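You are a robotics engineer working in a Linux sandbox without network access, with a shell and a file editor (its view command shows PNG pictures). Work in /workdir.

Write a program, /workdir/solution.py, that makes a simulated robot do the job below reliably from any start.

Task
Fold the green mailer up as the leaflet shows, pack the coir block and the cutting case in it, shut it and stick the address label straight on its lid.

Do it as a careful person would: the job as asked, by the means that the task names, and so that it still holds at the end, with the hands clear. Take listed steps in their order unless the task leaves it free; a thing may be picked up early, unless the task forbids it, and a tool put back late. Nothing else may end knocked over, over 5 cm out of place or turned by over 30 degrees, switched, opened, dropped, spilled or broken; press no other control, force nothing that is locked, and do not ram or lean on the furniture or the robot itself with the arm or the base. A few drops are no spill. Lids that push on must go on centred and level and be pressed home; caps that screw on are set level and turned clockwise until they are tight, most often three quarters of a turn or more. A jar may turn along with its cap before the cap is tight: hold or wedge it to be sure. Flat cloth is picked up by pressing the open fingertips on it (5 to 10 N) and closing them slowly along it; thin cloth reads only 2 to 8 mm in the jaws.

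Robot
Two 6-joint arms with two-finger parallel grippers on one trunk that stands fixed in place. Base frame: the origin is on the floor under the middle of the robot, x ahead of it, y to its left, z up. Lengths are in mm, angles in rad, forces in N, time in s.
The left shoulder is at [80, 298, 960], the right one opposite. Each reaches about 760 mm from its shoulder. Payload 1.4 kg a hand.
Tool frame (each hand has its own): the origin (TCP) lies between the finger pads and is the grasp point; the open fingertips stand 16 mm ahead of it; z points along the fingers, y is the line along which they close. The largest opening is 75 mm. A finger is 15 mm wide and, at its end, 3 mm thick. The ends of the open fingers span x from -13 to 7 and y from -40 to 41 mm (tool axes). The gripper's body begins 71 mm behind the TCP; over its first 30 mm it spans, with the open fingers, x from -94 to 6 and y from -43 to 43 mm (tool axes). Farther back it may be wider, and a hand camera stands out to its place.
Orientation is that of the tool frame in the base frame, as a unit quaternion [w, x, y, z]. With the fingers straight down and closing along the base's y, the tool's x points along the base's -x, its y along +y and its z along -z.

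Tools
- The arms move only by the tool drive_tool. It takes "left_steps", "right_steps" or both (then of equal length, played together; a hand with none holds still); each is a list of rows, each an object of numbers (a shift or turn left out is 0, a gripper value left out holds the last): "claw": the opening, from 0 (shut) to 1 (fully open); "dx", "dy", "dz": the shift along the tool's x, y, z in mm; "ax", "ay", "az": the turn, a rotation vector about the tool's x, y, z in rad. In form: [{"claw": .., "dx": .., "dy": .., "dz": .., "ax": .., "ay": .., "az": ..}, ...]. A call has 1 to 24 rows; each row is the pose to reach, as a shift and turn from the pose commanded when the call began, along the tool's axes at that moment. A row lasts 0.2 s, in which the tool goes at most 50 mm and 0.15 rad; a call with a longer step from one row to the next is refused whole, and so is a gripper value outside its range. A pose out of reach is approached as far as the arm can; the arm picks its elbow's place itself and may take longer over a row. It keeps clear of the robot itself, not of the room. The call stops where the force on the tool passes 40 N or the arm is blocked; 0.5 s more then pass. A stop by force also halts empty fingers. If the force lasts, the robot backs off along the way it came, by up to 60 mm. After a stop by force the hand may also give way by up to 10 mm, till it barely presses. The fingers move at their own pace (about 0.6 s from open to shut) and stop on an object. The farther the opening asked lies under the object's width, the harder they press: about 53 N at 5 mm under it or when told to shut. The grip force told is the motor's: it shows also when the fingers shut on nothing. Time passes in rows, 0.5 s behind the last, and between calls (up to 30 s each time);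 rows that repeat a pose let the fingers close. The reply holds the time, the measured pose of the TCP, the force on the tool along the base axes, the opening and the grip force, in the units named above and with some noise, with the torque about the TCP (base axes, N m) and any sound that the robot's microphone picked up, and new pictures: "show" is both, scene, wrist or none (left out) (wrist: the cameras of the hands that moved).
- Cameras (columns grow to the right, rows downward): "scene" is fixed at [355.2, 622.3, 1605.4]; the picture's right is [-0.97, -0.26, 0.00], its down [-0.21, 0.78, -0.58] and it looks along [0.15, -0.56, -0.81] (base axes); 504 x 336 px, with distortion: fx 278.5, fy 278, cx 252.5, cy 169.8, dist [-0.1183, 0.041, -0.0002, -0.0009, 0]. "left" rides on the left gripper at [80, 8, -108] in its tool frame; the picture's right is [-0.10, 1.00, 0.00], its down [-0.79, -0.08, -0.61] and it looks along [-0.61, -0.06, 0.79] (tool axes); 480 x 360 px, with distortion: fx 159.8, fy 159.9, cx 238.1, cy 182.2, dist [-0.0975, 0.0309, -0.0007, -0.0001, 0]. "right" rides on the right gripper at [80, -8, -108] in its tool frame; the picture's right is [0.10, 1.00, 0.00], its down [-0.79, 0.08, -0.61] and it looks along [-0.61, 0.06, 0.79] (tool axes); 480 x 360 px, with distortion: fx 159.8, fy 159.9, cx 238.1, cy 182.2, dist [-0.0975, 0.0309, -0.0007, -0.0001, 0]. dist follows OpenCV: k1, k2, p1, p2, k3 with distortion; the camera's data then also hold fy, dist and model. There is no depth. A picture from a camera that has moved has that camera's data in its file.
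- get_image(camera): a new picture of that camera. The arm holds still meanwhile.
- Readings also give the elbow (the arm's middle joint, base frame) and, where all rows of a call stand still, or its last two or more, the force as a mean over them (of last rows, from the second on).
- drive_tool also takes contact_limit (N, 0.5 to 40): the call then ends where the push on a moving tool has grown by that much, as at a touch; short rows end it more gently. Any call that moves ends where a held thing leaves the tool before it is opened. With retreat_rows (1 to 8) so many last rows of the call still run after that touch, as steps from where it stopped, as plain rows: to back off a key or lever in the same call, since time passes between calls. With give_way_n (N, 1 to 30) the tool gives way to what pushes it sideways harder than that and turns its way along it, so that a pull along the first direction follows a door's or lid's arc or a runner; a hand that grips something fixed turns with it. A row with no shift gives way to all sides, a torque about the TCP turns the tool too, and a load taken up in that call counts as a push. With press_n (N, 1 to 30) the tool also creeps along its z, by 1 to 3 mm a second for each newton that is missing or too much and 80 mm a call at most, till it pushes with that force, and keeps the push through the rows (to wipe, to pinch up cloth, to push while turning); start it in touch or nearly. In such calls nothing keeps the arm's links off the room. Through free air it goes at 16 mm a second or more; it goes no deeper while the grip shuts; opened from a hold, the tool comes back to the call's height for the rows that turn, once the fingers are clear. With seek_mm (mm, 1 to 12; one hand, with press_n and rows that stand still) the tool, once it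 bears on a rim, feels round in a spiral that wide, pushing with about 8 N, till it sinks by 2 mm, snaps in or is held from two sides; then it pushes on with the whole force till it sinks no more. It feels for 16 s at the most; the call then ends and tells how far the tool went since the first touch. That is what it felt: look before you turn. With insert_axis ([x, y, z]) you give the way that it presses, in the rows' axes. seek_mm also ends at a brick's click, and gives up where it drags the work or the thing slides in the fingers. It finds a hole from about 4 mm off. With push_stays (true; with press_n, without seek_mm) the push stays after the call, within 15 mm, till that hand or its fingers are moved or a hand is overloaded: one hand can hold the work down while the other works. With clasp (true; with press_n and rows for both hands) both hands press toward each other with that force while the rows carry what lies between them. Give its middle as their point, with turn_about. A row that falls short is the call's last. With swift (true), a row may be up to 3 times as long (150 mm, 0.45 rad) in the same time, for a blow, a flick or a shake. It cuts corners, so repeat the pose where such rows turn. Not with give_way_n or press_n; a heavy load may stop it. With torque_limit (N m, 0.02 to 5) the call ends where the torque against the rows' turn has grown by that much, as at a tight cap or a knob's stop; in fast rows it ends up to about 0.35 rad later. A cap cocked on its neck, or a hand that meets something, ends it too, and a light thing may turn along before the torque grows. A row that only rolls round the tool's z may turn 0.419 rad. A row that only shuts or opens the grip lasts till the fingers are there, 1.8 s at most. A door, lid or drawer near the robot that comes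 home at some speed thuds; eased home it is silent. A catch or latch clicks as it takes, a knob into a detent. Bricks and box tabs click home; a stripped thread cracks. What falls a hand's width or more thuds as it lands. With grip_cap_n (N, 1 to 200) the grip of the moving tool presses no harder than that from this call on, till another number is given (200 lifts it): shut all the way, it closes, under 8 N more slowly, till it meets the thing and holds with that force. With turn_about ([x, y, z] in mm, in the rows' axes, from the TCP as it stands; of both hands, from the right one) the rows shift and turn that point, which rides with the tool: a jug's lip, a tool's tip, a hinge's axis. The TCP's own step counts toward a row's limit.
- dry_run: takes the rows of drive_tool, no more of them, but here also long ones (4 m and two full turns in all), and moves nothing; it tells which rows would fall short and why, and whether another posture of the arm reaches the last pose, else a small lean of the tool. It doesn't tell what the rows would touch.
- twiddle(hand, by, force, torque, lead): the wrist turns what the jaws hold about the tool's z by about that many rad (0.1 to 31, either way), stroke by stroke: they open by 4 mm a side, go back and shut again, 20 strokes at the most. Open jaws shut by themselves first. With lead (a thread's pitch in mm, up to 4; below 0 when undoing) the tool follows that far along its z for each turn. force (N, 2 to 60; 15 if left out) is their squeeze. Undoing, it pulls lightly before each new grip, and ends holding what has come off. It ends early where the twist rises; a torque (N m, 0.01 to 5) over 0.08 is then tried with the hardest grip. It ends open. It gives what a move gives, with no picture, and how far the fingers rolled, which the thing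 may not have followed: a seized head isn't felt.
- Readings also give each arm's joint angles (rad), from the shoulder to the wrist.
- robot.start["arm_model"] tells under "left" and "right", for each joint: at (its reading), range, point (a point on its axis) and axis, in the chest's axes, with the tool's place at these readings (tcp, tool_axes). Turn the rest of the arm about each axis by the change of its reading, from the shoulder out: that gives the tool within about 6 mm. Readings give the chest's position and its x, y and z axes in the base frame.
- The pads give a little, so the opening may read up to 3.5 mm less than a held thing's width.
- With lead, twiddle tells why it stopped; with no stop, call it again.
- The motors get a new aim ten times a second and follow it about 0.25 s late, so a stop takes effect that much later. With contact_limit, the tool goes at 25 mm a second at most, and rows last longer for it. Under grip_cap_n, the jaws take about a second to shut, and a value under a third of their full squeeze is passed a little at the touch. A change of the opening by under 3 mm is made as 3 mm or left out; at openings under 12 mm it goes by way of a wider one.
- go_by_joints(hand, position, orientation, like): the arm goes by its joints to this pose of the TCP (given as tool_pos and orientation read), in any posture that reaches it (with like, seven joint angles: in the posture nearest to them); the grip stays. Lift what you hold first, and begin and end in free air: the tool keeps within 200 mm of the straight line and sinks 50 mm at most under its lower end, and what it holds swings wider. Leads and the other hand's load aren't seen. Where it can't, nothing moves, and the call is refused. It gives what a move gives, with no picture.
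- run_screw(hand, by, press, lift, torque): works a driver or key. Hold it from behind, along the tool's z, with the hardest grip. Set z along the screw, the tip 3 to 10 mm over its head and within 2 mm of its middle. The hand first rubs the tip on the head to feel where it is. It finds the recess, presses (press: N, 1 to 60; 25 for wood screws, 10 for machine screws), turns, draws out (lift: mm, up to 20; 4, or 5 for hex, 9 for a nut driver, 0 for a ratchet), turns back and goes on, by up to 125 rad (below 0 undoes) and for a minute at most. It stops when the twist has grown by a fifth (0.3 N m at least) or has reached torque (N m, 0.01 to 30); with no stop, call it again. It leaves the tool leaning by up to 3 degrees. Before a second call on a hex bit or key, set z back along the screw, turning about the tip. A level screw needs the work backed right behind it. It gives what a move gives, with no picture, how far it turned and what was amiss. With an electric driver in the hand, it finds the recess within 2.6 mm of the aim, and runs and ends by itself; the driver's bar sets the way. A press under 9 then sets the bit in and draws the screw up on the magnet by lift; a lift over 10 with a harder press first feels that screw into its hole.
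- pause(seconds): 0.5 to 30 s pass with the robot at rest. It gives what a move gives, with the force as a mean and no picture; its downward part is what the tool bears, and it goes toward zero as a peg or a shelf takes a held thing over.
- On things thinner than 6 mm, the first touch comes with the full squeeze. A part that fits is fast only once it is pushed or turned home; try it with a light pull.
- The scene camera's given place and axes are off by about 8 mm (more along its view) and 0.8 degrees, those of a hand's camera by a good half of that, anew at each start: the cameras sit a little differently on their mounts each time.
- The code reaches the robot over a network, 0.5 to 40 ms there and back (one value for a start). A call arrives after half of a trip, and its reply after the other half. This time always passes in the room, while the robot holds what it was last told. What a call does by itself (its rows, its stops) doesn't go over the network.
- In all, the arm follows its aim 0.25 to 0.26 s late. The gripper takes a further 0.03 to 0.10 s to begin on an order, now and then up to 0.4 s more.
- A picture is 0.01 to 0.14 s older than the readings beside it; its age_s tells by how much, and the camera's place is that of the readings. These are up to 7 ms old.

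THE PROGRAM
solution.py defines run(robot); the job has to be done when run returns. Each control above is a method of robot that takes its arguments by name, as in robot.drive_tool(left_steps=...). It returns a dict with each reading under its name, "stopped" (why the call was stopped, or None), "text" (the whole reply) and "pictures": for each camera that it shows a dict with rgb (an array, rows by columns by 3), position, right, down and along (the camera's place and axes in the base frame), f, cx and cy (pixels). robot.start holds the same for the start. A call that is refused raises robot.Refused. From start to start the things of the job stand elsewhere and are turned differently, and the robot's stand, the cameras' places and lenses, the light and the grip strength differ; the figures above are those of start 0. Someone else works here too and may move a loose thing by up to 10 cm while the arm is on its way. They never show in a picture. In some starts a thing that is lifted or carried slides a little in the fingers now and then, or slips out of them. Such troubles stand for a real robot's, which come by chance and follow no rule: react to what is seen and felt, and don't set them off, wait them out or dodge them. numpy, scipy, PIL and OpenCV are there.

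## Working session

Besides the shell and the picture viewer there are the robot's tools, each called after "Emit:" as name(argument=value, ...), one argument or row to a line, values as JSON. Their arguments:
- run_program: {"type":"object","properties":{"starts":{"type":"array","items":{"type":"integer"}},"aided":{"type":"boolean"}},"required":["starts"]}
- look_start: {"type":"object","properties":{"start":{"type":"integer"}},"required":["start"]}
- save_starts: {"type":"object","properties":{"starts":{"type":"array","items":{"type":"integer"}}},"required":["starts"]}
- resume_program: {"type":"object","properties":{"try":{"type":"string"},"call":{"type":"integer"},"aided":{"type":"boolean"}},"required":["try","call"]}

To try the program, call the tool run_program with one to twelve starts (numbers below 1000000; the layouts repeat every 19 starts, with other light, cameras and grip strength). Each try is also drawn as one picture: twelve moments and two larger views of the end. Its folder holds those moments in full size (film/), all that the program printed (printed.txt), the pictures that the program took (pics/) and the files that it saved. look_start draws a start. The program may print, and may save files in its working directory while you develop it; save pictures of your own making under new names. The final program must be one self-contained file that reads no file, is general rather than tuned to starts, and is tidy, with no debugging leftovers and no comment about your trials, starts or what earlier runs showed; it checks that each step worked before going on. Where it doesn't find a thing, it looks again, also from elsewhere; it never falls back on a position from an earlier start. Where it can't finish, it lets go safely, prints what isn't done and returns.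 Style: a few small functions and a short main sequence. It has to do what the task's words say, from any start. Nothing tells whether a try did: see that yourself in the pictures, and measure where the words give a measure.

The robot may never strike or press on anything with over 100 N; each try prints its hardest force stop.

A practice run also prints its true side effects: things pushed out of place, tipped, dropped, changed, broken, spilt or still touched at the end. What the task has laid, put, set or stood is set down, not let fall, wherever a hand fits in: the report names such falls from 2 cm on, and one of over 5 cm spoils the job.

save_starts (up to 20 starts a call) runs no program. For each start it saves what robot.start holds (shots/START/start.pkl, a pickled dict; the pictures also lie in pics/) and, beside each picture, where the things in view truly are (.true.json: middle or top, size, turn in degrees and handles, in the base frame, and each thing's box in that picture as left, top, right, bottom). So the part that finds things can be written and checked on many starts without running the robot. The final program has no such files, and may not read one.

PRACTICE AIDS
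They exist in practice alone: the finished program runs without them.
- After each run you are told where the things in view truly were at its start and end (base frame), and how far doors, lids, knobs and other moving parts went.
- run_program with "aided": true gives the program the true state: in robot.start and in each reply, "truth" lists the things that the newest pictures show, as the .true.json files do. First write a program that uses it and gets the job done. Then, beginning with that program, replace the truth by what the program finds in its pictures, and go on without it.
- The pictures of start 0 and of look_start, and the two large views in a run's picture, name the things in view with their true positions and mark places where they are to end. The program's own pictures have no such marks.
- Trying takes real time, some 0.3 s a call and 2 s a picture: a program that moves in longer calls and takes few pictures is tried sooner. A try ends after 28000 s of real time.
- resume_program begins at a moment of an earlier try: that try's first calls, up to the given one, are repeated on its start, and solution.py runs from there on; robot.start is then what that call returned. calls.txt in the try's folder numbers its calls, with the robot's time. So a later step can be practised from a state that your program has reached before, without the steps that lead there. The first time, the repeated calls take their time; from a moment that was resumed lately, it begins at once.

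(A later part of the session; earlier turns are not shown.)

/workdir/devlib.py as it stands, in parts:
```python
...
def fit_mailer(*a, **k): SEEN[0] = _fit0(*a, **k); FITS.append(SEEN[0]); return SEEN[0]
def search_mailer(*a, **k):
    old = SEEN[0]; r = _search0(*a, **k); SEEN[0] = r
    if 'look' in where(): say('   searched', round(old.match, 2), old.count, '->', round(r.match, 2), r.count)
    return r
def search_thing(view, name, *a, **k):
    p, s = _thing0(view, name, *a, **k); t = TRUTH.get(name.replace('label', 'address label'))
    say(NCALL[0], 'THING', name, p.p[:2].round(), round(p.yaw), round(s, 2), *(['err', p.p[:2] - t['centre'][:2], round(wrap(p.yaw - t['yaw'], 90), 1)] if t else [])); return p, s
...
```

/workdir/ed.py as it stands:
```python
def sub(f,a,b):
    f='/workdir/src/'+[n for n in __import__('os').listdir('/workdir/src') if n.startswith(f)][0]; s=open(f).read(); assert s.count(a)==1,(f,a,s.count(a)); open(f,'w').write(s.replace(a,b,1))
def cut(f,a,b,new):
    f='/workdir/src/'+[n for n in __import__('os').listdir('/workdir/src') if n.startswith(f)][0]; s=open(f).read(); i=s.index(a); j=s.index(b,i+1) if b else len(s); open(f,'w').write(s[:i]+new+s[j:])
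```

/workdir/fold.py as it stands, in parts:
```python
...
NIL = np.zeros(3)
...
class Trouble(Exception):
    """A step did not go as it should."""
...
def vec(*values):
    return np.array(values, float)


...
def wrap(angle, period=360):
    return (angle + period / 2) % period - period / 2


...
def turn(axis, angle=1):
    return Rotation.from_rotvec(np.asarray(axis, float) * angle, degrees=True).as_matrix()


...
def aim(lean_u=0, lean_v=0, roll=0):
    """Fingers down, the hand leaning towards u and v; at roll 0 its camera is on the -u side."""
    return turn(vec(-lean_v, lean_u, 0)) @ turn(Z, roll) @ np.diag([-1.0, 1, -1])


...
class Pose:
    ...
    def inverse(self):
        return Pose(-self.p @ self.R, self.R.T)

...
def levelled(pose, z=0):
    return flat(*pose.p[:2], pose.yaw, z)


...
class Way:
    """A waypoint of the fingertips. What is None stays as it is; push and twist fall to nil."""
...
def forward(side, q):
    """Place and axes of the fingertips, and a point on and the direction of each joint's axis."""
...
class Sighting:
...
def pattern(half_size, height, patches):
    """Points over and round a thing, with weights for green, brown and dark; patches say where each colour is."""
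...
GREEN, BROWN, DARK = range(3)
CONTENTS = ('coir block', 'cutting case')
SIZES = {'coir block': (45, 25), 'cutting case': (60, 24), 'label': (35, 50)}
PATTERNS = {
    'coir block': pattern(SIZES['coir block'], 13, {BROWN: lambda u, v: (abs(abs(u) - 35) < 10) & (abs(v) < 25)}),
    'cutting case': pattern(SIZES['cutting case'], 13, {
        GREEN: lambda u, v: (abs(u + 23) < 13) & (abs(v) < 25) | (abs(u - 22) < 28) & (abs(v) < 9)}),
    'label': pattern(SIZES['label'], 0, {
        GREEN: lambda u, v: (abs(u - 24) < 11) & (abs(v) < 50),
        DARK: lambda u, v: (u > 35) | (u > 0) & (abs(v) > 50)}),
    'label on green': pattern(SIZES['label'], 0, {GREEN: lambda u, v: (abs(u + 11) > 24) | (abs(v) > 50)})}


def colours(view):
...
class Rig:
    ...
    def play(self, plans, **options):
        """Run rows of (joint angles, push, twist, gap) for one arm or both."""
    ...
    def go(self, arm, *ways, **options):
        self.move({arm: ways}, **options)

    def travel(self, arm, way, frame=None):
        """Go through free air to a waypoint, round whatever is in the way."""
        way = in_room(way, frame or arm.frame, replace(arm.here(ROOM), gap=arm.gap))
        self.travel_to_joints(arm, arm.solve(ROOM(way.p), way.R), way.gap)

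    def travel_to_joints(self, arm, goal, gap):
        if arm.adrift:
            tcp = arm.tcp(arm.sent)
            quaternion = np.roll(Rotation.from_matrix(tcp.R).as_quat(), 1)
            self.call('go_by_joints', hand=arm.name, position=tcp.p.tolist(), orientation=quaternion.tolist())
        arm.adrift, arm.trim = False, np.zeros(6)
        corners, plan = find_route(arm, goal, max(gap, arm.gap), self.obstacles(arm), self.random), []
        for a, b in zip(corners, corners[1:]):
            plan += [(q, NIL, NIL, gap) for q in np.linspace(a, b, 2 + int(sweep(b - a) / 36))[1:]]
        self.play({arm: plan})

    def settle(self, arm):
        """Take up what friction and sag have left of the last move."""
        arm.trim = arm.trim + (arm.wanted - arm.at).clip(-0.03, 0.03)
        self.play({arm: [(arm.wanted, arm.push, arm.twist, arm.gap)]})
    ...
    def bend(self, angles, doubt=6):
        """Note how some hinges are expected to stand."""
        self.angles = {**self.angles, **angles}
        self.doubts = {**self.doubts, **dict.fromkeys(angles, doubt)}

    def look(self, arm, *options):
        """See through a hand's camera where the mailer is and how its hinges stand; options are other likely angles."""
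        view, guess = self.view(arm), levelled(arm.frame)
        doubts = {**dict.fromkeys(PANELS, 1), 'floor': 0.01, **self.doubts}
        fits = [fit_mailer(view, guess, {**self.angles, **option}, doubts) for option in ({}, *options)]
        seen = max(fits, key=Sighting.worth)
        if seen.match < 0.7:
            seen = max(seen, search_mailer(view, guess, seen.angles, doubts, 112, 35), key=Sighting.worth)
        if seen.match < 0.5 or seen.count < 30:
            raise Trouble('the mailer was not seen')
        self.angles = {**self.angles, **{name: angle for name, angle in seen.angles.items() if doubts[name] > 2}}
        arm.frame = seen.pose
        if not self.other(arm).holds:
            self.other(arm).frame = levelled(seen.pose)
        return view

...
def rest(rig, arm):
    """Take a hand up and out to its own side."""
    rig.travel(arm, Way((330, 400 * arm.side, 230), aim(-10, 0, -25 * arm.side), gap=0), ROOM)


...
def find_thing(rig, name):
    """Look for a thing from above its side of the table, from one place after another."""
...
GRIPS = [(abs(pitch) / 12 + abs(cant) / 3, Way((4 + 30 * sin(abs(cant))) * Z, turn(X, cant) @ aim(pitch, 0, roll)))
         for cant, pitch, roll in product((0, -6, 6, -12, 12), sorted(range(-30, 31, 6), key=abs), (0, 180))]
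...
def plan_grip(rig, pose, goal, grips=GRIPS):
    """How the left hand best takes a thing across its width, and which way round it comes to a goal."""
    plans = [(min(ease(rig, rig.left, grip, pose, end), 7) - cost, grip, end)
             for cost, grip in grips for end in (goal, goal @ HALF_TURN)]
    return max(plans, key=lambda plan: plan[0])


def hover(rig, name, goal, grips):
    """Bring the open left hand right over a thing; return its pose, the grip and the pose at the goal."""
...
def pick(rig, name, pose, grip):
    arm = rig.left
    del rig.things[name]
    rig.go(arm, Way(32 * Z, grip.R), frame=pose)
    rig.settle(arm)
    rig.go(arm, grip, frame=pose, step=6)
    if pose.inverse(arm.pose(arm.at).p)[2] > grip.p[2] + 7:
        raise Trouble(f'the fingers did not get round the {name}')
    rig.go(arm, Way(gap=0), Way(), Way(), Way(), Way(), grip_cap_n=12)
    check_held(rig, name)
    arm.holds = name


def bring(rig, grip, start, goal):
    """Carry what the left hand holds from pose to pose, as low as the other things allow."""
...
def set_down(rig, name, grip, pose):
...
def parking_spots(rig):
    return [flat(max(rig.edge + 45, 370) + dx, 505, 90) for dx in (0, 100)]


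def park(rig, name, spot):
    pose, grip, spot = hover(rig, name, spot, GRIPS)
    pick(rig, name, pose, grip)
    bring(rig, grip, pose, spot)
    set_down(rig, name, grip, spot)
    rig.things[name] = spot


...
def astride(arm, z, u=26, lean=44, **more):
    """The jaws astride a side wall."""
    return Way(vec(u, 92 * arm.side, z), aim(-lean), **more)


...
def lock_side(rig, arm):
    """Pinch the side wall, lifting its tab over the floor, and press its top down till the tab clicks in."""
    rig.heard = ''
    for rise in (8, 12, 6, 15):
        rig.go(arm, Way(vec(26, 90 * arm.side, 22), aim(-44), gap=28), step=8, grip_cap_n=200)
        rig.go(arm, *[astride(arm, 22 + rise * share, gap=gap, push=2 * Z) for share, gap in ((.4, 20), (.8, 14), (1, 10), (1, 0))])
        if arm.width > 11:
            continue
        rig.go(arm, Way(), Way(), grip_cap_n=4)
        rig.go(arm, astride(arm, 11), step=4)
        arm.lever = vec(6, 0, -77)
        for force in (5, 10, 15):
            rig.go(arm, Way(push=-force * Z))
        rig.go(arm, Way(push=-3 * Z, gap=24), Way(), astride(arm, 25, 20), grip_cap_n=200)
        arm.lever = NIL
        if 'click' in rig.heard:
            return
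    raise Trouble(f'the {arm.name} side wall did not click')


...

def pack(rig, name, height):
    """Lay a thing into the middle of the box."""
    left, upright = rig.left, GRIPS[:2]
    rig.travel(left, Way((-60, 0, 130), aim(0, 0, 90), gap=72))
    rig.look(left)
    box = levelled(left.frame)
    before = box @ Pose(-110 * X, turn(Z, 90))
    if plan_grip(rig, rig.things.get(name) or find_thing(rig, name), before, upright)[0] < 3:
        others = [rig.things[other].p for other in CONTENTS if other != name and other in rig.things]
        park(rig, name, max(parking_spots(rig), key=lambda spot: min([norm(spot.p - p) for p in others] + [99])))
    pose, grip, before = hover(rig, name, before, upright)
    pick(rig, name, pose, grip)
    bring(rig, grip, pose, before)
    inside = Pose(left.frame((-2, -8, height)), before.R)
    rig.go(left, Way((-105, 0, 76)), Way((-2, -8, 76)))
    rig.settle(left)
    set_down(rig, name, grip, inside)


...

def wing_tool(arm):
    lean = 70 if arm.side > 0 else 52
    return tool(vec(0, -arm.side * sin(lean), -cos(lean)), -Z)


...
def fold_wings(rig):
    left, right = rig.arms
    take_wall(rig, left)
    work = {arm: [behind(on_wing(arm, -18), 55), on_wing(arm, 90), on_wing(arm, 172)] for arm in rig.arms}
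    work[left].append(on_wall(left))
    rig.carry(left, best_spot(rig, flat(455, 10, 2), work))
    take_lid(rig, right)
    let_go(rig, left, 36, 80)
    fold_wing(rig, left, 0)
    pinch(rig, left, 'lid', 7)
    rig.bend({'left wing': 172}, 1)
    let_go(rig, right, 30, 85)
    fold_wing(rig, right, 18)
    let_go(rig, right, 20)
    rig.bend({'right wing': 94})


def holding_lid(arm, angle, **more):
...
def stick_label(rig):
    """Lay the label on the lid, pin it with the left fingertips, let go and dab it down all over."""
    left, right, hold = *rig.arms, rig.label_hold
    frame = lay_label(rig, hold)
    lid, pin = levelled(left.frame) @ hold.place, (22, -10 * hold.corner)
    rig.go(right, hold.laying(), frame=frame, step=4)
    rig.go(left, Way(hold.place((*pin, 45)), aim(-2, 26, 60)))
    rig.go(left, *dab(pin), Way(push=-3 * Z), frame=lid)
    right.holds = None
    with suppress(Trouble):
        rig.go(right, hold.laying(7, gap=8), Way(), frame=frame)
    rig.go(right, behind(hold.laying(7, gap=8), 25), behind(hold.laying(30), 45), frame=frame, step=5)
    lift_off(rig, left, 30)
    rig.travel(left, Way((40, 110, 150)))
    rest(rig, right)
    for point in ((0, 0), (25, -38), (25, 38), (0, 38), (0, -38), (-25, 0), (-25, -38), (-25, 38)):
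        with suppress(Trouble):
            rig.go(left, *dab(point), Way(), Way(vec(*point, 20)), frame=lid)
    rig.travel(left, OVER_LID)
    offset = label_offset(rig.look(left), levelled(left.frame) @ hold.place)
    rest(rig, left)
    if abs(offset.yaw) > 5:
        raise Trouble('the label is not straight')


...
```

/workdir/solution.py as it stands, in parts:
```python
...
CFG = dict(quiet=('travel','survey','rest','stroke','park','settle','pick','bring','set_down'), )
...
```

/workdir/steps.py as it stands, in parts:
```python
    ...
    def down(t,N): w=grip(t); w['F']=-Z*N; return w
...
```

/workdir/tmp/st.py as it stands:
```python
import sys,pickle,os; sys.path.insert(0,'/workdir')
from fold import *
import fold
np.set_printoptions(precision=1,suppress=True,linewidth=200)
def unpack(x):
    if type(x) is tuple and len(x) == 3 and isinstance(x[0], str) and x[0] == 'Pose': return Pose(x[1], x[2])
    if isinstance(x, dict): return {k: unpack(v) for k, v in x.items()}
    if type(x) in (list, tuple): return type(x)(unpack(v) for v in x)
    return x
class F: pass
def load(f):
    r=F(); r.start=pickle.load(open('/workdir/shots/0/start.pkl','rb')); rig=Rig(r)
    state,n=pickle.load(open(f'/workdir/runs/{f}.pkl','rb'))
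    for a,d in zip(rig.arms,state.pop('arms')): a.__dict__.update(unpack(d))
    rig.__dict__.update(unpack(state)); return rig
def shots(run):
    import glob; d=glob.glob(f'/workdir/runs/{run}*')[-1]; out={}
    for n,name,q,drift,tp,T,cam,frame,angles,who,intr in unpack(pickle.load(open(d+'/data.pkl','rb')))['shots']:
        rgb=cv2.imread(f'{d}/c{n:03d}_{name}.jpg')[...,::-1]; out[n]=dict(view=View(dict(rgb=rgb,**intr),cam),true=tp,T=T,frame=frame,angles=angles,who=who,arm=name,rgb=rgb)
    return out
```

```bash
cd /workdir && ls runs/089_start3/*.jpg | tail -4; ls runs/089_start4/*.jpg | tail -4; python3 - <<'E'
import cv2,numpy as np
ims=[cv2.imread(f'/workdir/runs/{p}.jpg') for p in ('089_start3/c314_right','089_start6/c306_right','089_start4/c337_right','089_start4/c345_right','089_start4/c354_right','089_start3/c322_right')]
cv2.imwrite('/workdir/tmp/c.png',np.vstack([np.hstack(ims[:3]),np.hstack(ims[3:])]))
E
```

```text
runs/089_start3/c293_left.jpg
runs/089_start3/c303_right.jpg
runs/089_start3/c314_right.jpg
runs/089_start3/c322_right.jpg
runs/089_start4/c326_right.jpg
runs/089_start4/c337_right.jpg
runs/089_start4/c345_right.jpg
runs/089_start4/c354_right.jpg
```

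View /workdir/tmp/c.png

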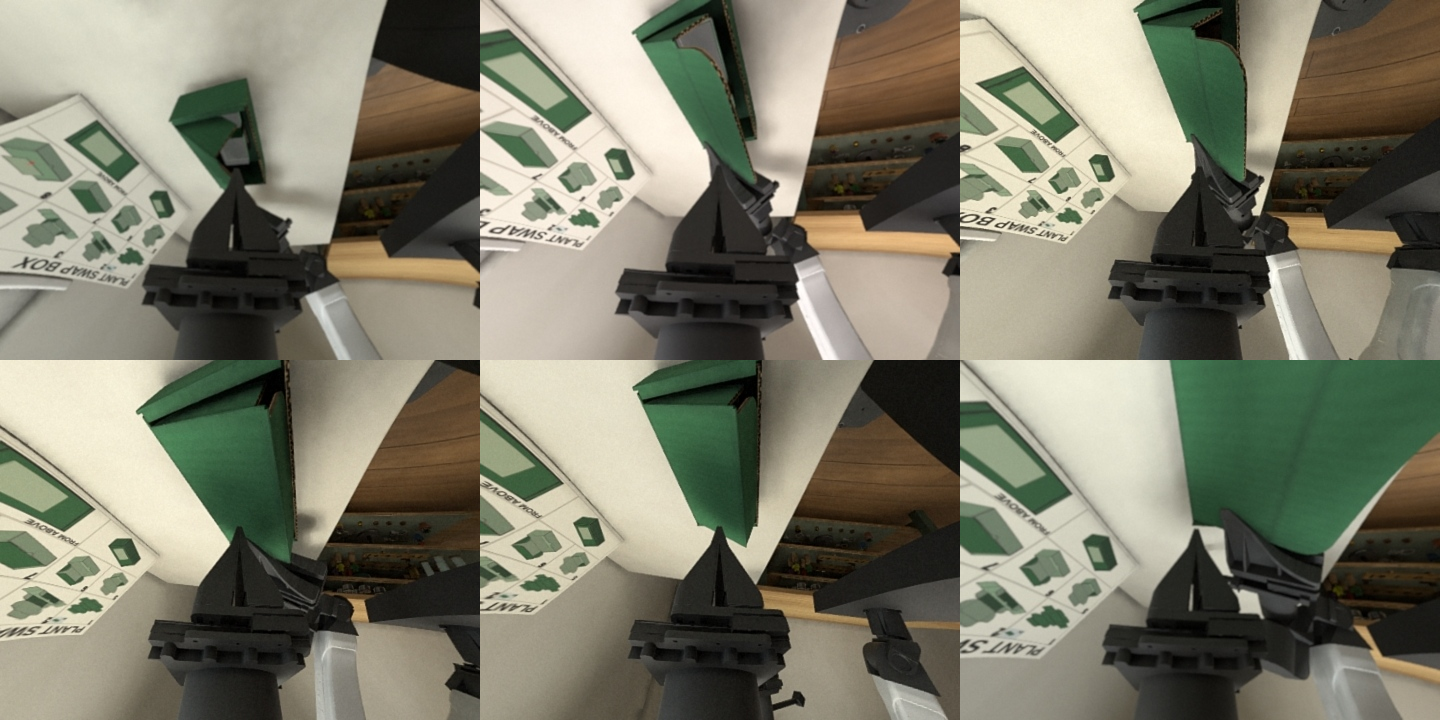

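```bash
cd /workdir && ls runs/089_start3 runs/089_start3/film | head -60 | tr '\n' ' '; tail -14 runs/089_start3/calls.txt | cut -c1-200; cat > tmp/mv.py <<'E'
from st import *
import glob
run=sys.argv[1]; a,b=map(int,sys.argv[2:4])
D=unpack(pickle.load(open(glob.glob(f'/workdir/runs/{run}*')[-1]+'/data.pkl','rb')))
for n,name,wanted,sent,q,drift,push,who in D['moves']:
    if a<=n<=b: print(n,name[0],who,'want',np.degrees(wanted).round(),'q-want',np.degrees(q-wanted).round(1),'tip',forward(1 if name=='left' else -1,q)[0].round())
E
cd tmp; python3 mv.py 089_start3 309 317
```

```text
runs/089_start3: c004_left.jpg c006_left.jpg c008_left.jpg c010_left.jpg c012_left.jpg c014_left.jpg c016_left.jpg c018_left.jpg c021_left.jpg c025_right.jpg c027_right.jpg c029_right.jpg c031_right.jpg c033_right.jpg c035_right.jpg c037_right.jpg c039_right.jpg c041_right.jpg c045_right.jpg c048_left.jpg c050_left.jpg c052_left.jpg c066_left.jpg c081_left.jpg c085_left.jpg c088_left.jpg c092_left.jpg c095_left.jpg c099_left.jpg c101_right.jpg c111_left.jpg c114_left.jpg c127_left.jpg c136_left.jpg c140_right.jpg c143_left.jpg c157_right.jpg c160_right.jpg c166_right.jpg c177_right.jpg c181_right.jpg c186_right.jpg c206_left.jpg c212_left.jpg c218_left.jpg c222_left.jpg c226_left.jpg c245_left.jpg c247_left.jpg c262_left.jpg c264_left.jpg c279_left.jpg c285_right.jpg c293_left.jpg c303_right.jpg c314_right.jpg c322_right.jpg calibrate.pkl calls.txt 309 658.4 s drive_tool
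310 659.3 s drive_tool
311 661.5 s drive_tool
312 664.3 s drive_tool
313 667.6 s drive_tool
314 667.7 s get_image
315 669.7 s drive_tool
316 671.6 s drive_tool
317 673.3 s drive_tool
318 674.7 s drive_tool
319 675.6 s drive_tool
320 676.7 s drive_tool
321 679.5 s drive_tool
322 679.5 s get_image
309 r let_go<fold_wings want [ 10.  47.  51.  76. -54. -77.] q-want [-0.4  0.6 -0.9  0.9  0.1 -0.9] tip [ 513. -100.  890.]
310 l tuck_flap<run want [-9. 41. 85. 22. 70. 60.] q-want [-0.3  0.2  0.3 -0.1 -0.  -0. ] tip [496.  66. 852.]
311 l carry<tuck_flap want [-14.  58.  51.  45.  72.  67.] q-want [ 0.6 -0.3  1.1  0.1 -0.4 -0.2] tip [546.  18. 852.]
312 l tuck_flap<run want [-16.  45. 102. -30.  64.  74.] q-want [ 1.3 -0.1 -0.7  0.2 -3.5 -2.6] tip [526.  29. 839.]
313 r travel<tuck_flap want [ 30.  41.  43.  77. -12. -34.] q-want [-1.7  0.5  1.2  6.   5.2 -0.1] tip [468. -81. 917.]
315 r tuck_flap<run want [ 38.  61.  10.  96.  -2. -30.] q-want [-2.9 -2.7  4.5  9.6  7.6 -0.5] tip [454. -67. 919.]
316 l bend_flap<tuck_flap want [-16.  45. 102. -30.  64.  74.] q-want [ 1.8  0.8  0.7 -0.9 -4.   6.2] tip [527.  35. 832.]
316 r bend_flap<tuck_flap want [ 40.  45.  50.  69.   2. -29.] q-want [-1.6 -0.3  1.3 13.5  6.4  0. ] tip [423. -69. 872.]
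317 l bend_flap<tuck_flap want [-16.  44.  98. -22.  65.  73.] q-want [0.5 0.2 0.1 2.2 1.9 3.5] tip [506.  17. 840.]
317 r bend_flap<tuck_flap want [ 42.  38.  76.  34.  15. -34.] q-want [-2.9 -0.5 -0.5  0.4  7.5 -2.3] tip [515. -49. 860.]
```

View /workdir/runs/089_start3/film.png

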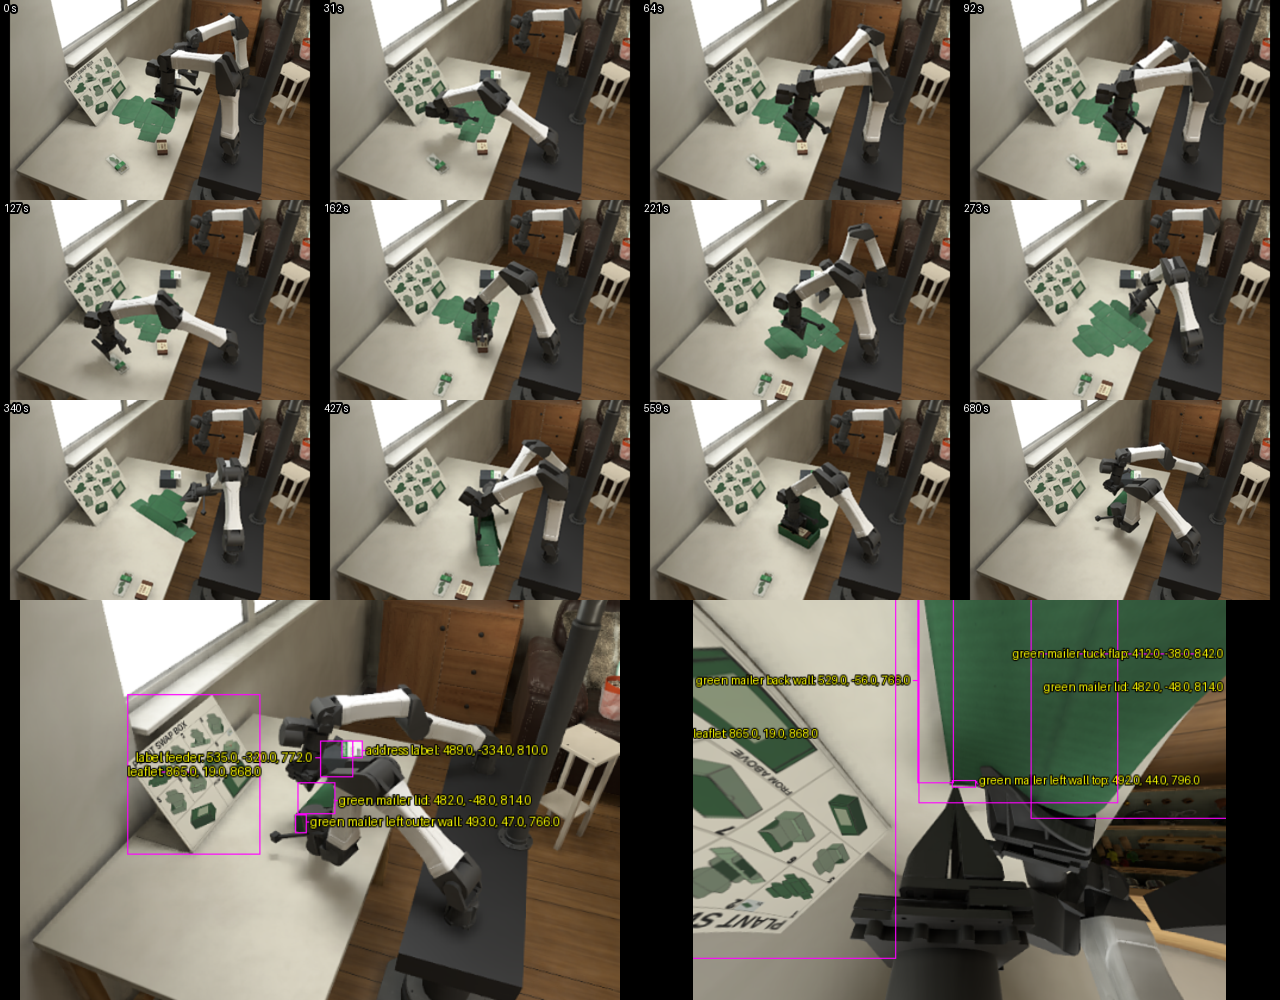

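```bash
cd /workdir && for s in 4 5 8; do ./ll 089_start$s | grep -E 'shut_lid r|LOOK shut|LOOK tuck' | cut -c1-170; done; cat tmp/inbox.py | head -20; cd tmp; python3 inbox.py 089_start3 089_start4 089_start5 089_start6 089_start8 088_start2 2>&1 | cut -c1-170 | tail -50
```

```text
337 LOOK tuck_flap r 0.75/68 [484 3 -3] 0.6 tilt [0.4 -0.6] err [3.3 4.3] 0.6 back:89/91 front:89/90 lid:45/43 flap:-5/-1 Lwing:172/172 Rwing:94/94
345 LOOK tuck_flap r 0.80/101 [482 -4 -1] 8.2 tilt [-0.1 -1.6] err [2.7 0.6] 0.1 back:89/91 front:89/90 lid:59/65 flap:107/105 Lwing:172/172 Rwing:94/94
346 shut_lid r [-9 0 95] d [1 1 0] 
349 shut_lid r [-18 0 65] d [0 1 13] 
354 LOOK shut_lid r 0.86/95 [476 0 -2] 7.7 tilt [0.3 0.2] err [0.6 6.9] 0.2 back:89/91 front:89/90 lid:62/61 flap:101/105 Lwing:100/103 Rwing:94/94
307 LOOK tuck_flap r 0.78/66 [479 0 2] -0.1 tilt [-0.2 -0.2] err [-2.1 1.5] -0.1 back:89/91 front:89/90 lid:46/43 flap:-5/-1 Lwing:172/172 Rwing:94/91
315 LOOK tuck_flap r 0.74/76 [477 -2 -3] 4.3 tilt [0.2 0.1] err [-0.1 4.3] 0.3 back:89/91 front:89/90 lid:64/66 flap:102/104 Lwing:172/172 Rwing:94/91
316 shut_lid r [-9 0 95] d [-5 -3 0] 
319 shut_lid r [-18 0 65] d [-6 0 -4] 
324 LOOK shut_lid r 0.91/99 [478 -1 -3] 5.7 tilt [1.3 -0.2] err [1.7 3.5] 1.7 back:89/91 front:89/89 lid:82/91 flap:95/88 Lwing:100/103 Rwing:94/91
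295 LOOK tuck_flap r 0.81/72 [487 9 -5] 0.8 tilt [0.2 -0.6] err [3.2 8.7] 0.2 back:89/91 front:89/90 lid:46/43 flap:-6/-1 Lwing:172/172 Rwing:94/94
303 LOOK tuck_flap r 0.82/74 [484 -1 -2] 7.5 tilt [0.2 0. ] err [-0.4 3.2] 0.0 back:89/91 front:89/90 lid:64/67 flap:105/105 Lwing:172/172 Rwing:94/94
304 shut_lid r [-9 0 95] d [0 1 -3] 
307 shut_lid r [-18 0 65] d [-7 -1 -5] 
312 LOOK shut_lid r 0.86/95 [476 -10 3] 6.7 tilt [1.3 -0.6] err [-0.7 -1.4] 1.0 back:89/91 front:89/89 lid:81/92 flap:100/88 Lwing:100/103 Rwing:94/94
import pickle,numpy as np,sys,glob
for r in sys.argv[1:]:
  D=pickle.load(open(glob.glob(f'/workdir/runs/{r}*/data.pkl')[0],'rb'))
  for s in D['shots']:
    T=s[5]
    if s[4] is None: continue
    p,R=s[4][1],s[4][2]; yaw=np.degrees(np.arctan2(R[1,0],R[0,0]))
    o=[(k,((np.array(T[k]['centre'])-p)@R).round(1).tolist(),round((T[k]['yaw']-yaw)%180-90)) for k in T if k in('coir block','cutting case') and np.linalg.norm(T[k]['centre']-p)<90]
    if o: print(r,s[0],p[:2].round(),round(yaw),o)
089_start5 307 [482.  -2.] 0 [('coir block', [-9.5, -7.3, 12.0], -3), ('cutting case', [-12.5, -7.3, 29.0], -10)]
089_start5 315 [477.  -6.] 4 [('coir block', [-11.4, -6.9, 11.0], -3), ('cutting case', [-13.4, -6.7, 28.0], -10)]
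089_start5 324 [476.  -5.] 4 [('coir block', [-10.6, -7.6, 11.0], -3), ('cutting case', [-12.6, -7.5, 28.0], -10)]
089_start5 326 [476.  -5.] 4 [('coir block', [-10.6, -7.6, 11.0], -3), ('cutting case', [-12.6, -7.5, 28.0], -10)]
089_start5 328 [476.  -5.] 4 [('coir block', [-10.6, -7.6, 11.0], -3), ('cutting case', [-12.6, -7.5, 28.0], -10)]
089_start5 343 [479.   3.] 5 [('coir block', [-11.5, -8.2, 11.0], -3), ('cutting case', [-12.5, -8.1, 28.0], -11)]
089_start5 345 [479.   3.] 5 [('coir block', [-11.5, -8.2, 11.0], -3), ('cutting case', [-12.5, -8.1, 28.0], -11)]
089_start5 347 [480.   4.] 5 [('coir block', [-11.3, -8.7, 11.0], -3), ('cutting case', [-12.3, -8.6, 28.0], -11)]
089_start5 366 [481.   3.] 5 [('coir block', [-11.2, -9.0, 11.0], -3), ('cutting case', [-13.1, -7.8, 28.0], -11)]
089_start6 254 [423. 159.] -106 [('coir block', [0.6, -10.7, 11.0], 1)]
089_start6 256 [424. 159.] -106 [('coir block', [0.7, -10.9, 11.0], 1)]
089_start6 271 [424. 157.] -106 [('coir block', [-0.4, -11.3, 11.0], 0), ('cutting case', [-1.5, -14.8, 28.0], -1)]
089_start6 277 [451.   8.] 1 [('coir block', [-1.3, -10.6, 12.0], 0), ('cutting case', [-4.4, -12.5, 29.0], -4)]
089_start6 285 [452.   8.] 0 [('coir block', [-1.8, -10.9, 11.0], 0), ('cutting case', [-4.8, -12.9, 28.0], -3)]
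089_start6 295 [449.   6.] 2 [('coir block', [-1.4, -10.2, 11.0], 0), ('cutting case', [-3.5, -13.2, 28.0], -4)]
089_start6 306 [509. -22.] 3 [('coir block', [-1.7, -12.0, 11.0], 0), ('cutting case', [-2.8, -15.0, 28.0], -2)]
089_start6 314 [475. -42.] -3 [('coir block', [1.8, -11.0, 11.0], 1), ('cutting case', [2.0, -13.0, 28.0], -1)]
089_start8 243 [426. 157.] -102 [('coir block', [1.8, -9.7, 11.0], 1)]
089_start8 245 [426. 157.] -102 [('coir block', [1.9, -9.7, 11.0], 1)]
089_start8 260 [425. 151.] -102 [('coir block', [1.8, -9.9, 11.0], 0), ('cutting case', [3.2, -11.7, 28.0], 1)]
089_start8 266 [451.   6.] 2 [('coir block', [0.2, -9.6, 12.0], -1), ('cutting case', [2.2, -9.7, 29.0], -1)]
089_start8 274 [452.   6.] 2 [('coir block', [1.2, -9.7, 11.0], -1), ('cutting case', [2.2, -9.8, 28.0], -1)]
089_start8 284 [452.   4.] 4 [('coir block', [1.0, -8.7, 12.0], -1), ('cutting case', [3.0, -8.9, 28.0], -1)]
089_start8 295 [483.   1.] 1 [('coir block', [-0.6, -9.6, 11.0], -2), ('cutting case', [1.4, -9.6, 28.0], -2)]
089_start8 303 [484.  -4.] 7 [('coir block', [-0.6, -11.3, 11.0], -1), ('cutting case', [1.4, -11.6, 28.0], -1)]
089_start8 312 [477.  -8.] 6 [('coir block', [0.1, -9.9, 11.0], -2), ('cutting case', [3.0, -11.2, 28.0], -2)]
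089_start8 314 [477.  -8.] 6 [('coir block', [0.0, -9.7, 11.0], -2), ('cutting case', [2.9, -11.0, 28.0], -2)]
089_start8 316 [477.  -8.] 6 [('coir block', [0.1, -9.9, 11.0], -2), ('cutting case', [3.0, -11.2, 28.0], -2)]
089_start8 328 [477.  -8.] 6 [('coir block', [0.1, -9.9, 11.0], -2), ('cutting case', [3.0, -11.2, 28.0], -2)]
089_start8 330 [477.  -8.] 6 [('coir block', [0.1, -9.9, 11.0], -2), ('cutting case', [3.0, -11.2, 28.0], -2)]
089_start8 332 [477.  -8.] 6 [('coir block', [0.3, -9.9, 11.0], -1), ('cutting case', [2.2, -11.1, 28.0], -1)]
089_start8 334 [477.  -7.] 3 [('coir block', [0.1, -9.9, 11.0], -1), ('cutting case', [2.0, -11.0, 28.0], -1)]
089_start8 353 [479.  -7.] 3 [('coir block', [-0.3, -11.2, 11.0], -1), ('cutting case', [2.7, -11.4, 28.0], -1)]
088_start2 246 [422. 155.] -99 [('coir block', [-0.3, -11.8, 11.0], 0)]
088_start2 248 [422. 155.] -99 [('coir block', [0.2, -11.9, 11.0], 0)]
088_start2 263 [420. 149.] -99 [('coir block', [-2.5, -11.6, 11.0], 1), ('cutting case', [2.6, -11.8, 28.0], 0)]
088_start2 269 [450.   6.] 2 [('coir block', [-2.6, -12.0, 12.0], 0), ('cutting case', [2.4, -11.2, 29.0], -1)]
088_start2 277 [452.   7.] 2 [('coir block', [-3.2, -11.6, 11.0], 0), ('cutting case', [2.8, -10.8, 28.0], -1)]
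088_start2 287 [448.   6.] 3 [('coir block', [-1.9, -12.0, 11.0], 1), ('cutting case', [4.1, -11.4, 28.0], 0)]
088_start2 298 [480.   2.] 1 [('coir block', [-3.6, -12.3, 11.0], -1), ('cutting case', [2.4, -11.4, 28.0], -2)]
088_start2 306 [479.  -2.] 7 [('coir block', [-3.5, -13.7, 11.0], 0), ('cutting case', [2.6, -12.4, 28.0], -1)]
088_start2 315 [474.  -0.] 6 [('coir block', [-2.9, -13.5, 11.0], 1), ('cutting case', [3.2, -13.2, 28.0], -1)]
088_start2 317 [474.   0.] 6 [('coir block', [-2.9, -13.8, 11.0], 1), ('cutting case', [3.2, -13.4, 28.0], -1)]
088_start2 319 [474.  -0.] 6 [('coir block', [-2.7, -13.7, 11.0], 1), ('cutting case', [3.3, -13.4, 28.0], -1)]
088_start2 330 [474.  -0.] 6 [('coir block', [-2.9, -13.5, 11.0], 1), ('cutting case', [3.2, -13.2, 28.0], -1)]
088_start2 332 [474.   0.] 7 [('coir block', [-3.0, -13.7, 11.0], 0), ('cutting case', [3.0, -13.5, 28.0], -1)]
088_start2 334 [483. -19.] 5 [('coir block', [-3.2, -14.1, 12.0], 0), ('cutting case', [2.8, -13.6, 29.0], -1)]
088_start2 336 [484. -39.] 4 [('coir block', [-3.3, -14.4, 11.0], 0), ('cutting case', [2.7, -13.8, 28.0], -1)]
088_start2 338 [486. -59.] 3 [('coir block', [-3.8, -14.2, 11.0], 0), ('cutting case', [2.3, -13.5, 28.0], -1)]
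088_start2 356 [486. -76.] 3 [('coir block', [-3.7, -14.6, 11.0], 0), ('cutting case', [2.4, -14.0, 28.0], -1)]
```

```bash
cd /workdir/tmp; python3 inbox.py 089_start3 089_start4 089_start5 2>&1 | cut -c1-170 | head -24; cd ..; ./ll 089_start4 | sed -n '/===== turn_for_packing/,/===== fold_wings/p' | cut -c1-150
```

```text
089_start3 262 [427. 164.] -106 [('coir block', [1.5, -14.7, 11.0], 2)]
089_start3 264 [427. 163.] -106 [('coir block', [1.5, -14.9, 11.0], 2)]
089_start3 279 [425. 158.] -106 [('coir block', [-0.9, -15.7, 11.0], 2), ('cutting case', [2.3, -12.6, 28.0], -2)]
089_start3 285 [454.  13.] 2 [('coir block', [-2.9, -15.3, 12.0], 1), ('cutting case', [-0.8, -11.3, 29.0], -4)]
089_start3 293 [456.  14.] 1 [('coir block', [-2.2, -14.8, 11.0], 2), ('cutting case', [-1.1, -11.9, 28.0], -3)]
089_start3 303 [456.  12.] 3 [('coir block', [-3.0, -15.0, 11.0], 2), ('cutting case', [-0.8, -11.1, 28.0], -4)]
089_start3 314 [516. -32.] -5 [('coir block', [-8.1, -11.3, 34.0], 1), ('cutting case', [-5.6, -5.1, 50.0], -4)]
089_start3 322 [478. -48.] -9 [('coir block', [-7.6, -11.4, 12.0], 0), ('cutting case', [-13.7, -17.3, 29.0], -6)]
089_start4 285 [427. 155.] -102 [('coir block', [1.4, -9.6, 11.0], 1)]
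089_start4 287 [427. 155.] -102 [('coir block', [1.3, -9.6, 11.0], 1)]
089_start4 302 [424. 146.] -102 [('coir block', [-0.6, -15.5, 11.0], 0), ('cutting case', [3.9, 22.2, 28.0], -2)]
089_start4 308 [454.   7.] 1 [('coir block', [-2.0, -16.0, 12.0], -1), ('cutting case', [2.8, 25.9, 30.0], -6)]
089_start4 316 [454.   7.] 2 [('coir block', [-2.7, -15.6, 11.0], -2), ('cutting case', [2.5, 23.2, 28.0], -3)]
089_start4 326 [453.   5.] 3 [('cutting case', [3.7, 23.0, 29.0], -2)]
089_start4 337 [481.  -1.] 0 [('coir block', [-3.8, -16.1, 11.0], -2), ('cutting case', [2.2, 21.9, 28.0], -3)]
089_start4 345 [479.  -4.] 8 [('cutting case', [1.9, 21.1, 28.0], -3)]
089_start4 354 [475.  -7.] 7 [('coir block', [-3.6, -18.9, 11.0], -2), ('cutting case', [3.3, 18.5, 28.0], -2)]
089_start5 255 [426. 155.] -103 [('coir block', [0.6, -9.9, 11.0], 2)]
089_start5 257 [426. 155.] -103 [('coir block', [0.5, -9.9, 11.0], 2)]
089_start5 272 [424. 149.] -104 [('coir block', [-2.9, -9.2, 11.0], 1), ('cutting case', [1.2, -13.4, 28.0], -1)]
089_start5 278 [454.   5.] 1 [('coir block', [-7.6, -7.9, 12.0], -2), ('cutting case', [-11.6, -6.8, 29.0], -10)]
089_start5 286 [454.   5.] 1 [('coir block', [-7.4, -7.7, 11.0], -2), ('cutting case', [-11.3, -6.7, 28.0], -9)]
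089_start5 296 [454.   3.] 3 [('coir block', [-8.5, -7.5, 11.0], -2), ('cutting case', [-10.4, -6.4, 28.0], -9)]
089_start5 307 [482.  -2.] 0 [('coir block', [-9.5, -7.3, 12.0], -3), ('cutting case', [-12.5, -7.3, 29.0], -10)]
===== turn_for_packing call 262 870s
 spot turn_for_packing<run [428. 170.] -101 edge 335
264 carry l [94 68 31] d [0 -1 1] w 8.6 
265 let_go l [-40 92 79] d [-1 -1 -2] 
===== pack_block call 265 886s
 searched 0.68 84 -> 0.73 92
268 LOOK pack l 0.73/92 [426 161 -2] -101.6 tilt [1. -1.9] err [-1.8 -2.2] -0.7 back:89/89 front:89/89 flap:-4/-1
270 THING coir block [381. 505.] 89 0.82 err [-1.6 8. ] -0.8
278 pack l [-2 -8 76] d [4 0 1] w 49.9 
===== pack_case call 283 922s
 searched 0.69 81 -> 0.66 81
285 LOOK pack l 0.69/81 [423 149 0] -101.8 tilt [-0.1 0.2] err [-4.1 -6.5] -0.2 back:89/89 front:89/89 flap:-4/-1
287 THING cutting case [480. 500.] -89 0.67 err [-1.2 6.6] 0.4
295 pack l [-2 -8 76] d [2 1 3] w 47.9 
===== fold_wings call 300 960s
```

```bash
cd /workdir && python3 - <<'E'
import cv2,numpy as np
ims=[cv2.imread(f'/workdir/runs/{p}.jpg') for p in ('089_start4/c285_left','089_start4/c287_left','089_start4/c302_left','089_start5/c272_left','089_start8/c243_left','089_start8/c260_left')]
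cv2.imwrite('/workdir/tmp/c.png',np.vstack([np.hstack(ims[:3]),np.hstack(ims[3:])]))
E
grep -n 'pick\|set_down\|bring' runs/089_start4/log.txt | head -3; cd tmp; python3 mv.py 089_start4 286 300 | cut -c1-130
```

```text
286 l travel<hover want [ 20.  49.  61.  72.   0. 109.] q-want [ 0.3  0.1 -0.  -0.2 -0.3 -0. ] tip [480. 501. 792.]
288 l pick<pack want [ 20.  51.  64.  67.   0. 107.] q-want [ 0.1  0.3 -0.3  0.4 -0.3  0. ] tip [479. 494. 763.]
289 l settle<pick want [ 20.  51.  64.  67.   0. 107.] q-want [-0.4  0.3 -0.  -0.3 -0.3 -0.4] tip [481. 491. 762.]
290 l pick<pack want [ 20.  54.  65.  63.   0. 107.] q-want [-0.4 -0.2  0.3 -0.2 -0.2 -0.3] tip [481. 490. 736.]
291 l pick<pack want [ 20.  54.  65.  63.   0. 107.] q-want [-0.5 -0.1  0.8 -0.8 -0.4 -0.5] tip [480. 490. 734.]
292 l bring<pack want [ 20.  52.  65.  65.   0. 107.] q-want [-0.5  0.4  0.4 -0.1 -0.3 -0.4] tip [478. 488. 745.]
293 l settle<bring want [ 20.  52.  65.  65.   0. 107.] q-want [-0.4 -0.  -0.4  0.3 -0.3 -0.4] tip [482. 491. 752.]
294 l bring<pack want [-7. 49. 71. 62.  0.  3.] q-want [ 0.  -0.6  0.4 -0.7  0.5  0.3] tip [448. 249. 754.]
295 l pack<pack_case want [-22.  43.  68.  71.   0. -11.] q-want [-0.2 -0.8  0.5 -0.5  0.2  0.3] tip [415. 146. 813.]
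296 l settle<pack want [-22.  43.  68.  71.   0. -11.] q-want [-0.1  0.3 -0.7  0.6  0.3  0. ] tip [415. 146. 811.]
297 l set_down<pack want [-22.  47.  71.  64.   0. -11.] q-want [-0.1 -0.  -0.1 -0.1  0.3 -0.1] tip [415. 146. 770.]
298 l set_down<pack want [-22.  48.  71.  62.   0. -11.] q-want [-0.1  0.3 -0.  -0.5  0.  -0.3] tip [416. 146. 755.]
299 l set_down<pack want [-22.  48.  71.  62.   0. -11.] q-want [-0.2  0.4 -0.2 -0.2 -0.1 -0.3] tip [415. 146. 756.]
300 l set_down<pack want [-22.  41.  66.  74.   0. -11.] q-want [-0.1  0.4 -0.6  0.5 -0.1 -0.3] tip [415. 147. 829.]
```

View /workdir/tmp/c.png

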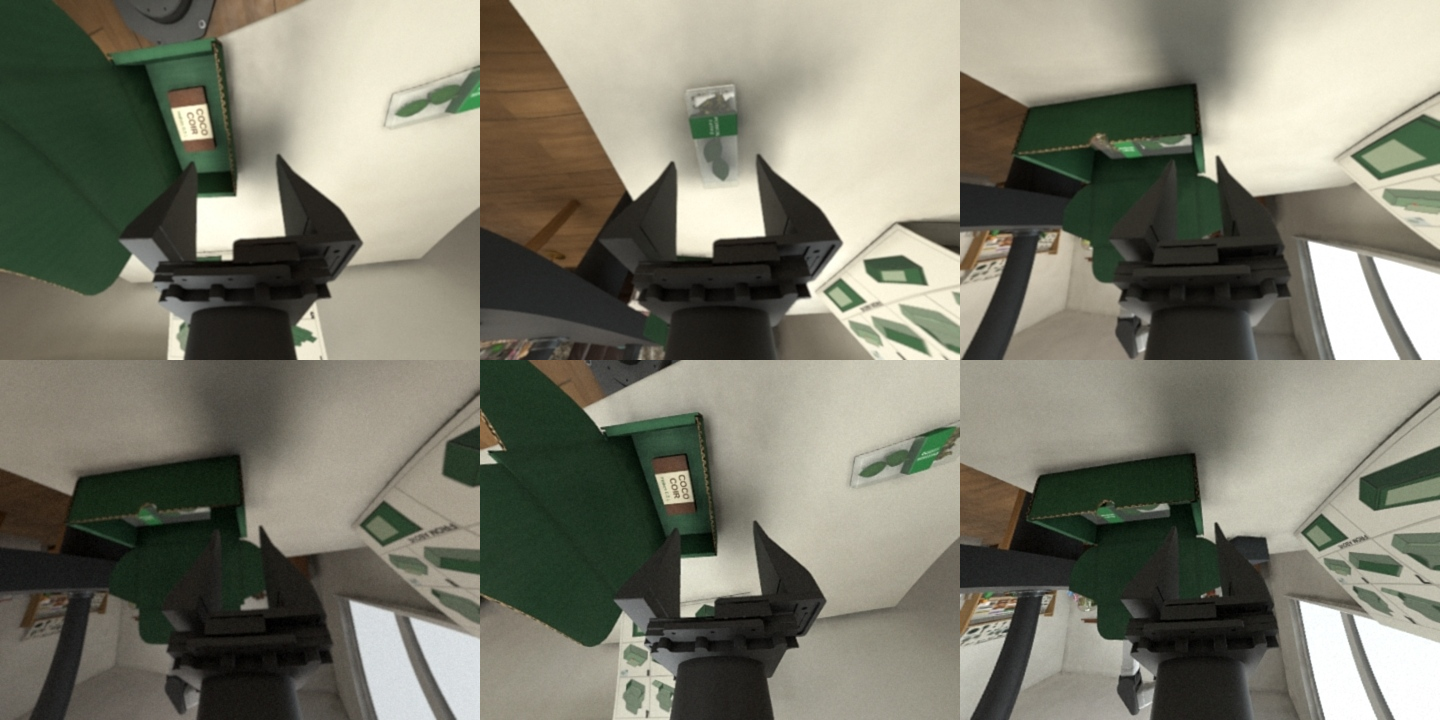

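```bash
cd /workdir
cat > tmp/e2.py <<'E'
from ed import *
sub('3','''    'label': pattern(''','''    'packed cutting case': pattern(SIZES['cutting case'], 13, {
        GREEN: lambda u, v: (abs(u + 23) < 13) | (abs(u - 22) < 28) & (abs(v) < 9) | (abs(u) > 60) | (abs(v) > 25)}),
    'label': pattern(''')
sub('3','''abs(v) > 50)})}
''','''abs(v) > 50)})}
PATTERNS['packed coir block'] = PATTERNS['coir block']
''')
sub('4','''        fits = [fit_mailer(view, guess, {**self.angles, **option}, doubts) for option in ({}, *options)]
        seen = max(fits, key=Sighting.worth)
        if seen.match < 0.7:
            seen = max(seen, search_mailer(view, guess, seen.angles, doubts, 112, 35), key=Sighting.worth)
''','''        options = [{**self.angles, **option} for option in ({}, *options)]
        seen = max((fit_mailer(view, guess, angles, doubts) for angles in options), key=Sighting.worth)
        if seen.match < 0.7:
            guess = levelled(search_mailer(view, guess, seen.angles, doubts, 112, 35).pose)
            seen = max(seen, *(fit_mailer(view, guess, angles, doubts) for angles in options), key=Sighting.worth)
''')
sub('4','''        self.play({arm: plan})

    def settle''','''        self.play({arm: plan})
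        if norm(arm.pose(arm.at).p - arm.pose(goal).p) > 30:
            raise Trouble(f'the {arm.name} hand is caught on something')

    def settle''')
sub('8_','''        rig.go(arm, Way(push=-3 * Z, gap=24), Way(), astride(arm, 25, 20), grip_cap_n=200)
        arm.lever = NIL
''','''        with suppress(Trouble):
            rig.go(arm, Way(push=-3 * Z, gap=24), Way(), grip_cap_n=200)
        arm.lever = NIL
        rig.go(arm, astride(arm, 25, 20, gap=24))
''')
cut('8p','def pack(rig','def wing_tool','''def look_inside(rig, name, place):
    """The pose of a thing in the box, or None if it is not there."""
    left = rig.left
    rig.travel(left, Way((-60, 0, 130), aim(0, 0, 90), gap=2 * SIZES[name][1] + 13))
    pose, score = search_thing(rig.look(left), 'packed ' + name, levelled(left.frame) @ place, 40)
    return pose if score > 0.45 else None


def fetch(rig, name, place):
    """Take a thing from the table and lay it into the box."""
    left, upright = rig.left, GRIPS[:2]
    before = levelled(left.frame) @ Pose(-110 * X, place.R)
    if plan_grip(rig, rig.things.get(name) or find_thing(rig, name), before, upright)[0] < 3:
        others = [rig.things[other].p for other in CONTENTS if other != name and other in rig.things]
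        park(rig, name, max(parking_spots(rig), key=lambda spot: min([norm(spot.p - p) for p in others] + [99])))
    pose, grip, before = hover(rig, name, before, upright)
    pick(rig, name, pose, grip)
    bring(rig, grip, pose, before)
    rig.go(left, Way((-105, 0, 76)), Way((*place.p[:2], 76)))
    rig.settle(left)
    set_down(rig, name, grip, Pose(left.frame(place.p + 3 * Y), before.R))


def shift(rig, name, pose, goal):
    """Set a thing right that lies in the box."""
    _, grip, goal = plan_grip(rig, goal, goal, GRIPS[:2])
    pose = Pose(pose.p, turn(Z, wrap(pose.yaw - goal.yaw, 180)) @ goal.R)
    rig.go(rig.left, Way(75 * Z, grip.R), frame=pose)
    pick(rig, name, pose, grip)
    rig.go(rig.left, Way(grip.p + 10 * Z), frame=pose, step=5)
    set_down(rig, name, grip, goal)


def pack(rig, name, height, leeway):
    """Lay a thing into the middle of the box, clear of where the lid's wings come down."""
    place = Pose(vec(-1, -8, height), turn(Z, 90))
    for _ in range(4):
        pose = look_inside(rig, name, place)
        goal = levelled(rig.left.frame) @ place
        if pose is None:
            fetch(rig, name, place)
        elif (abs(goal.inverse(pose.p)[:2]) > (leeway, 14)).any() or abs(wrap(pose.yaw - goal.yaw, 180)) > 15:
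            shift(rig, name, pose, goal)
        else:
            return
    raise Trouble(f'the {name} does not lie right in the box')


def pack_block(rig):
    pack(rig, 'coir block', 3, 14)


def pack_case(rig):
    pack(rig, 'cutting case', 20, 7)


''')
sub('6','''    del rig.things[name]
''','''    rig.things.pop(name, None)
''')
sub('8p','''    rig.bend({'right wing': 94})
''','''    rig.bend({'right wing': 94})
    rest(rig, right)
''')
E
PYTHONPATH=. python3 tmp/e2.py && sed -i "s/t = TRUTH.get(name.replace('label', 'address label'))/t = TRUTH.get(name.replace('label', 'address label').replace('packed ', ''))/" devlib.py && cat >> devlib.py <<'E'
exec(CFG.get('hack', ''))
E
./b "resume='089_start5/pack_case', stop='fold_wings', hack='''
_sd=set_down; N=[0]
def set_down(rig,name,grip,pose):
    N[0]+=1
    if N[0]==1: pose=Pose(pose.p+rig.left.frame.R@vec(3,24,0),pose.R)
    _sd(rig,name,grip,pose)
'''"; grep ===== runs/089_start5/log.txt | tr '\n' ' '
```

```text
===== calibrate call 0 0s ===== find_feeder call 43 85s ===== clear_table call 46 95s ===== take_front call 78 158s ===== crease_walls call 102 219s ===== fold_front call 119 291s ===== fold_back call 130 345s ===== fold_right call 147 420s ===== fold_left call 191 607s ===== turn_for_packing call 234 793s ===== pack_block call 236 809s ===== pack_case call 253 844s ===== fold_wings call 270 880s ===== tuck_flap call 302 1045s ===== shut_lid call 315 1093s ===== take_label call 324 1123s ===== stick_label call 335 1153s 
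```

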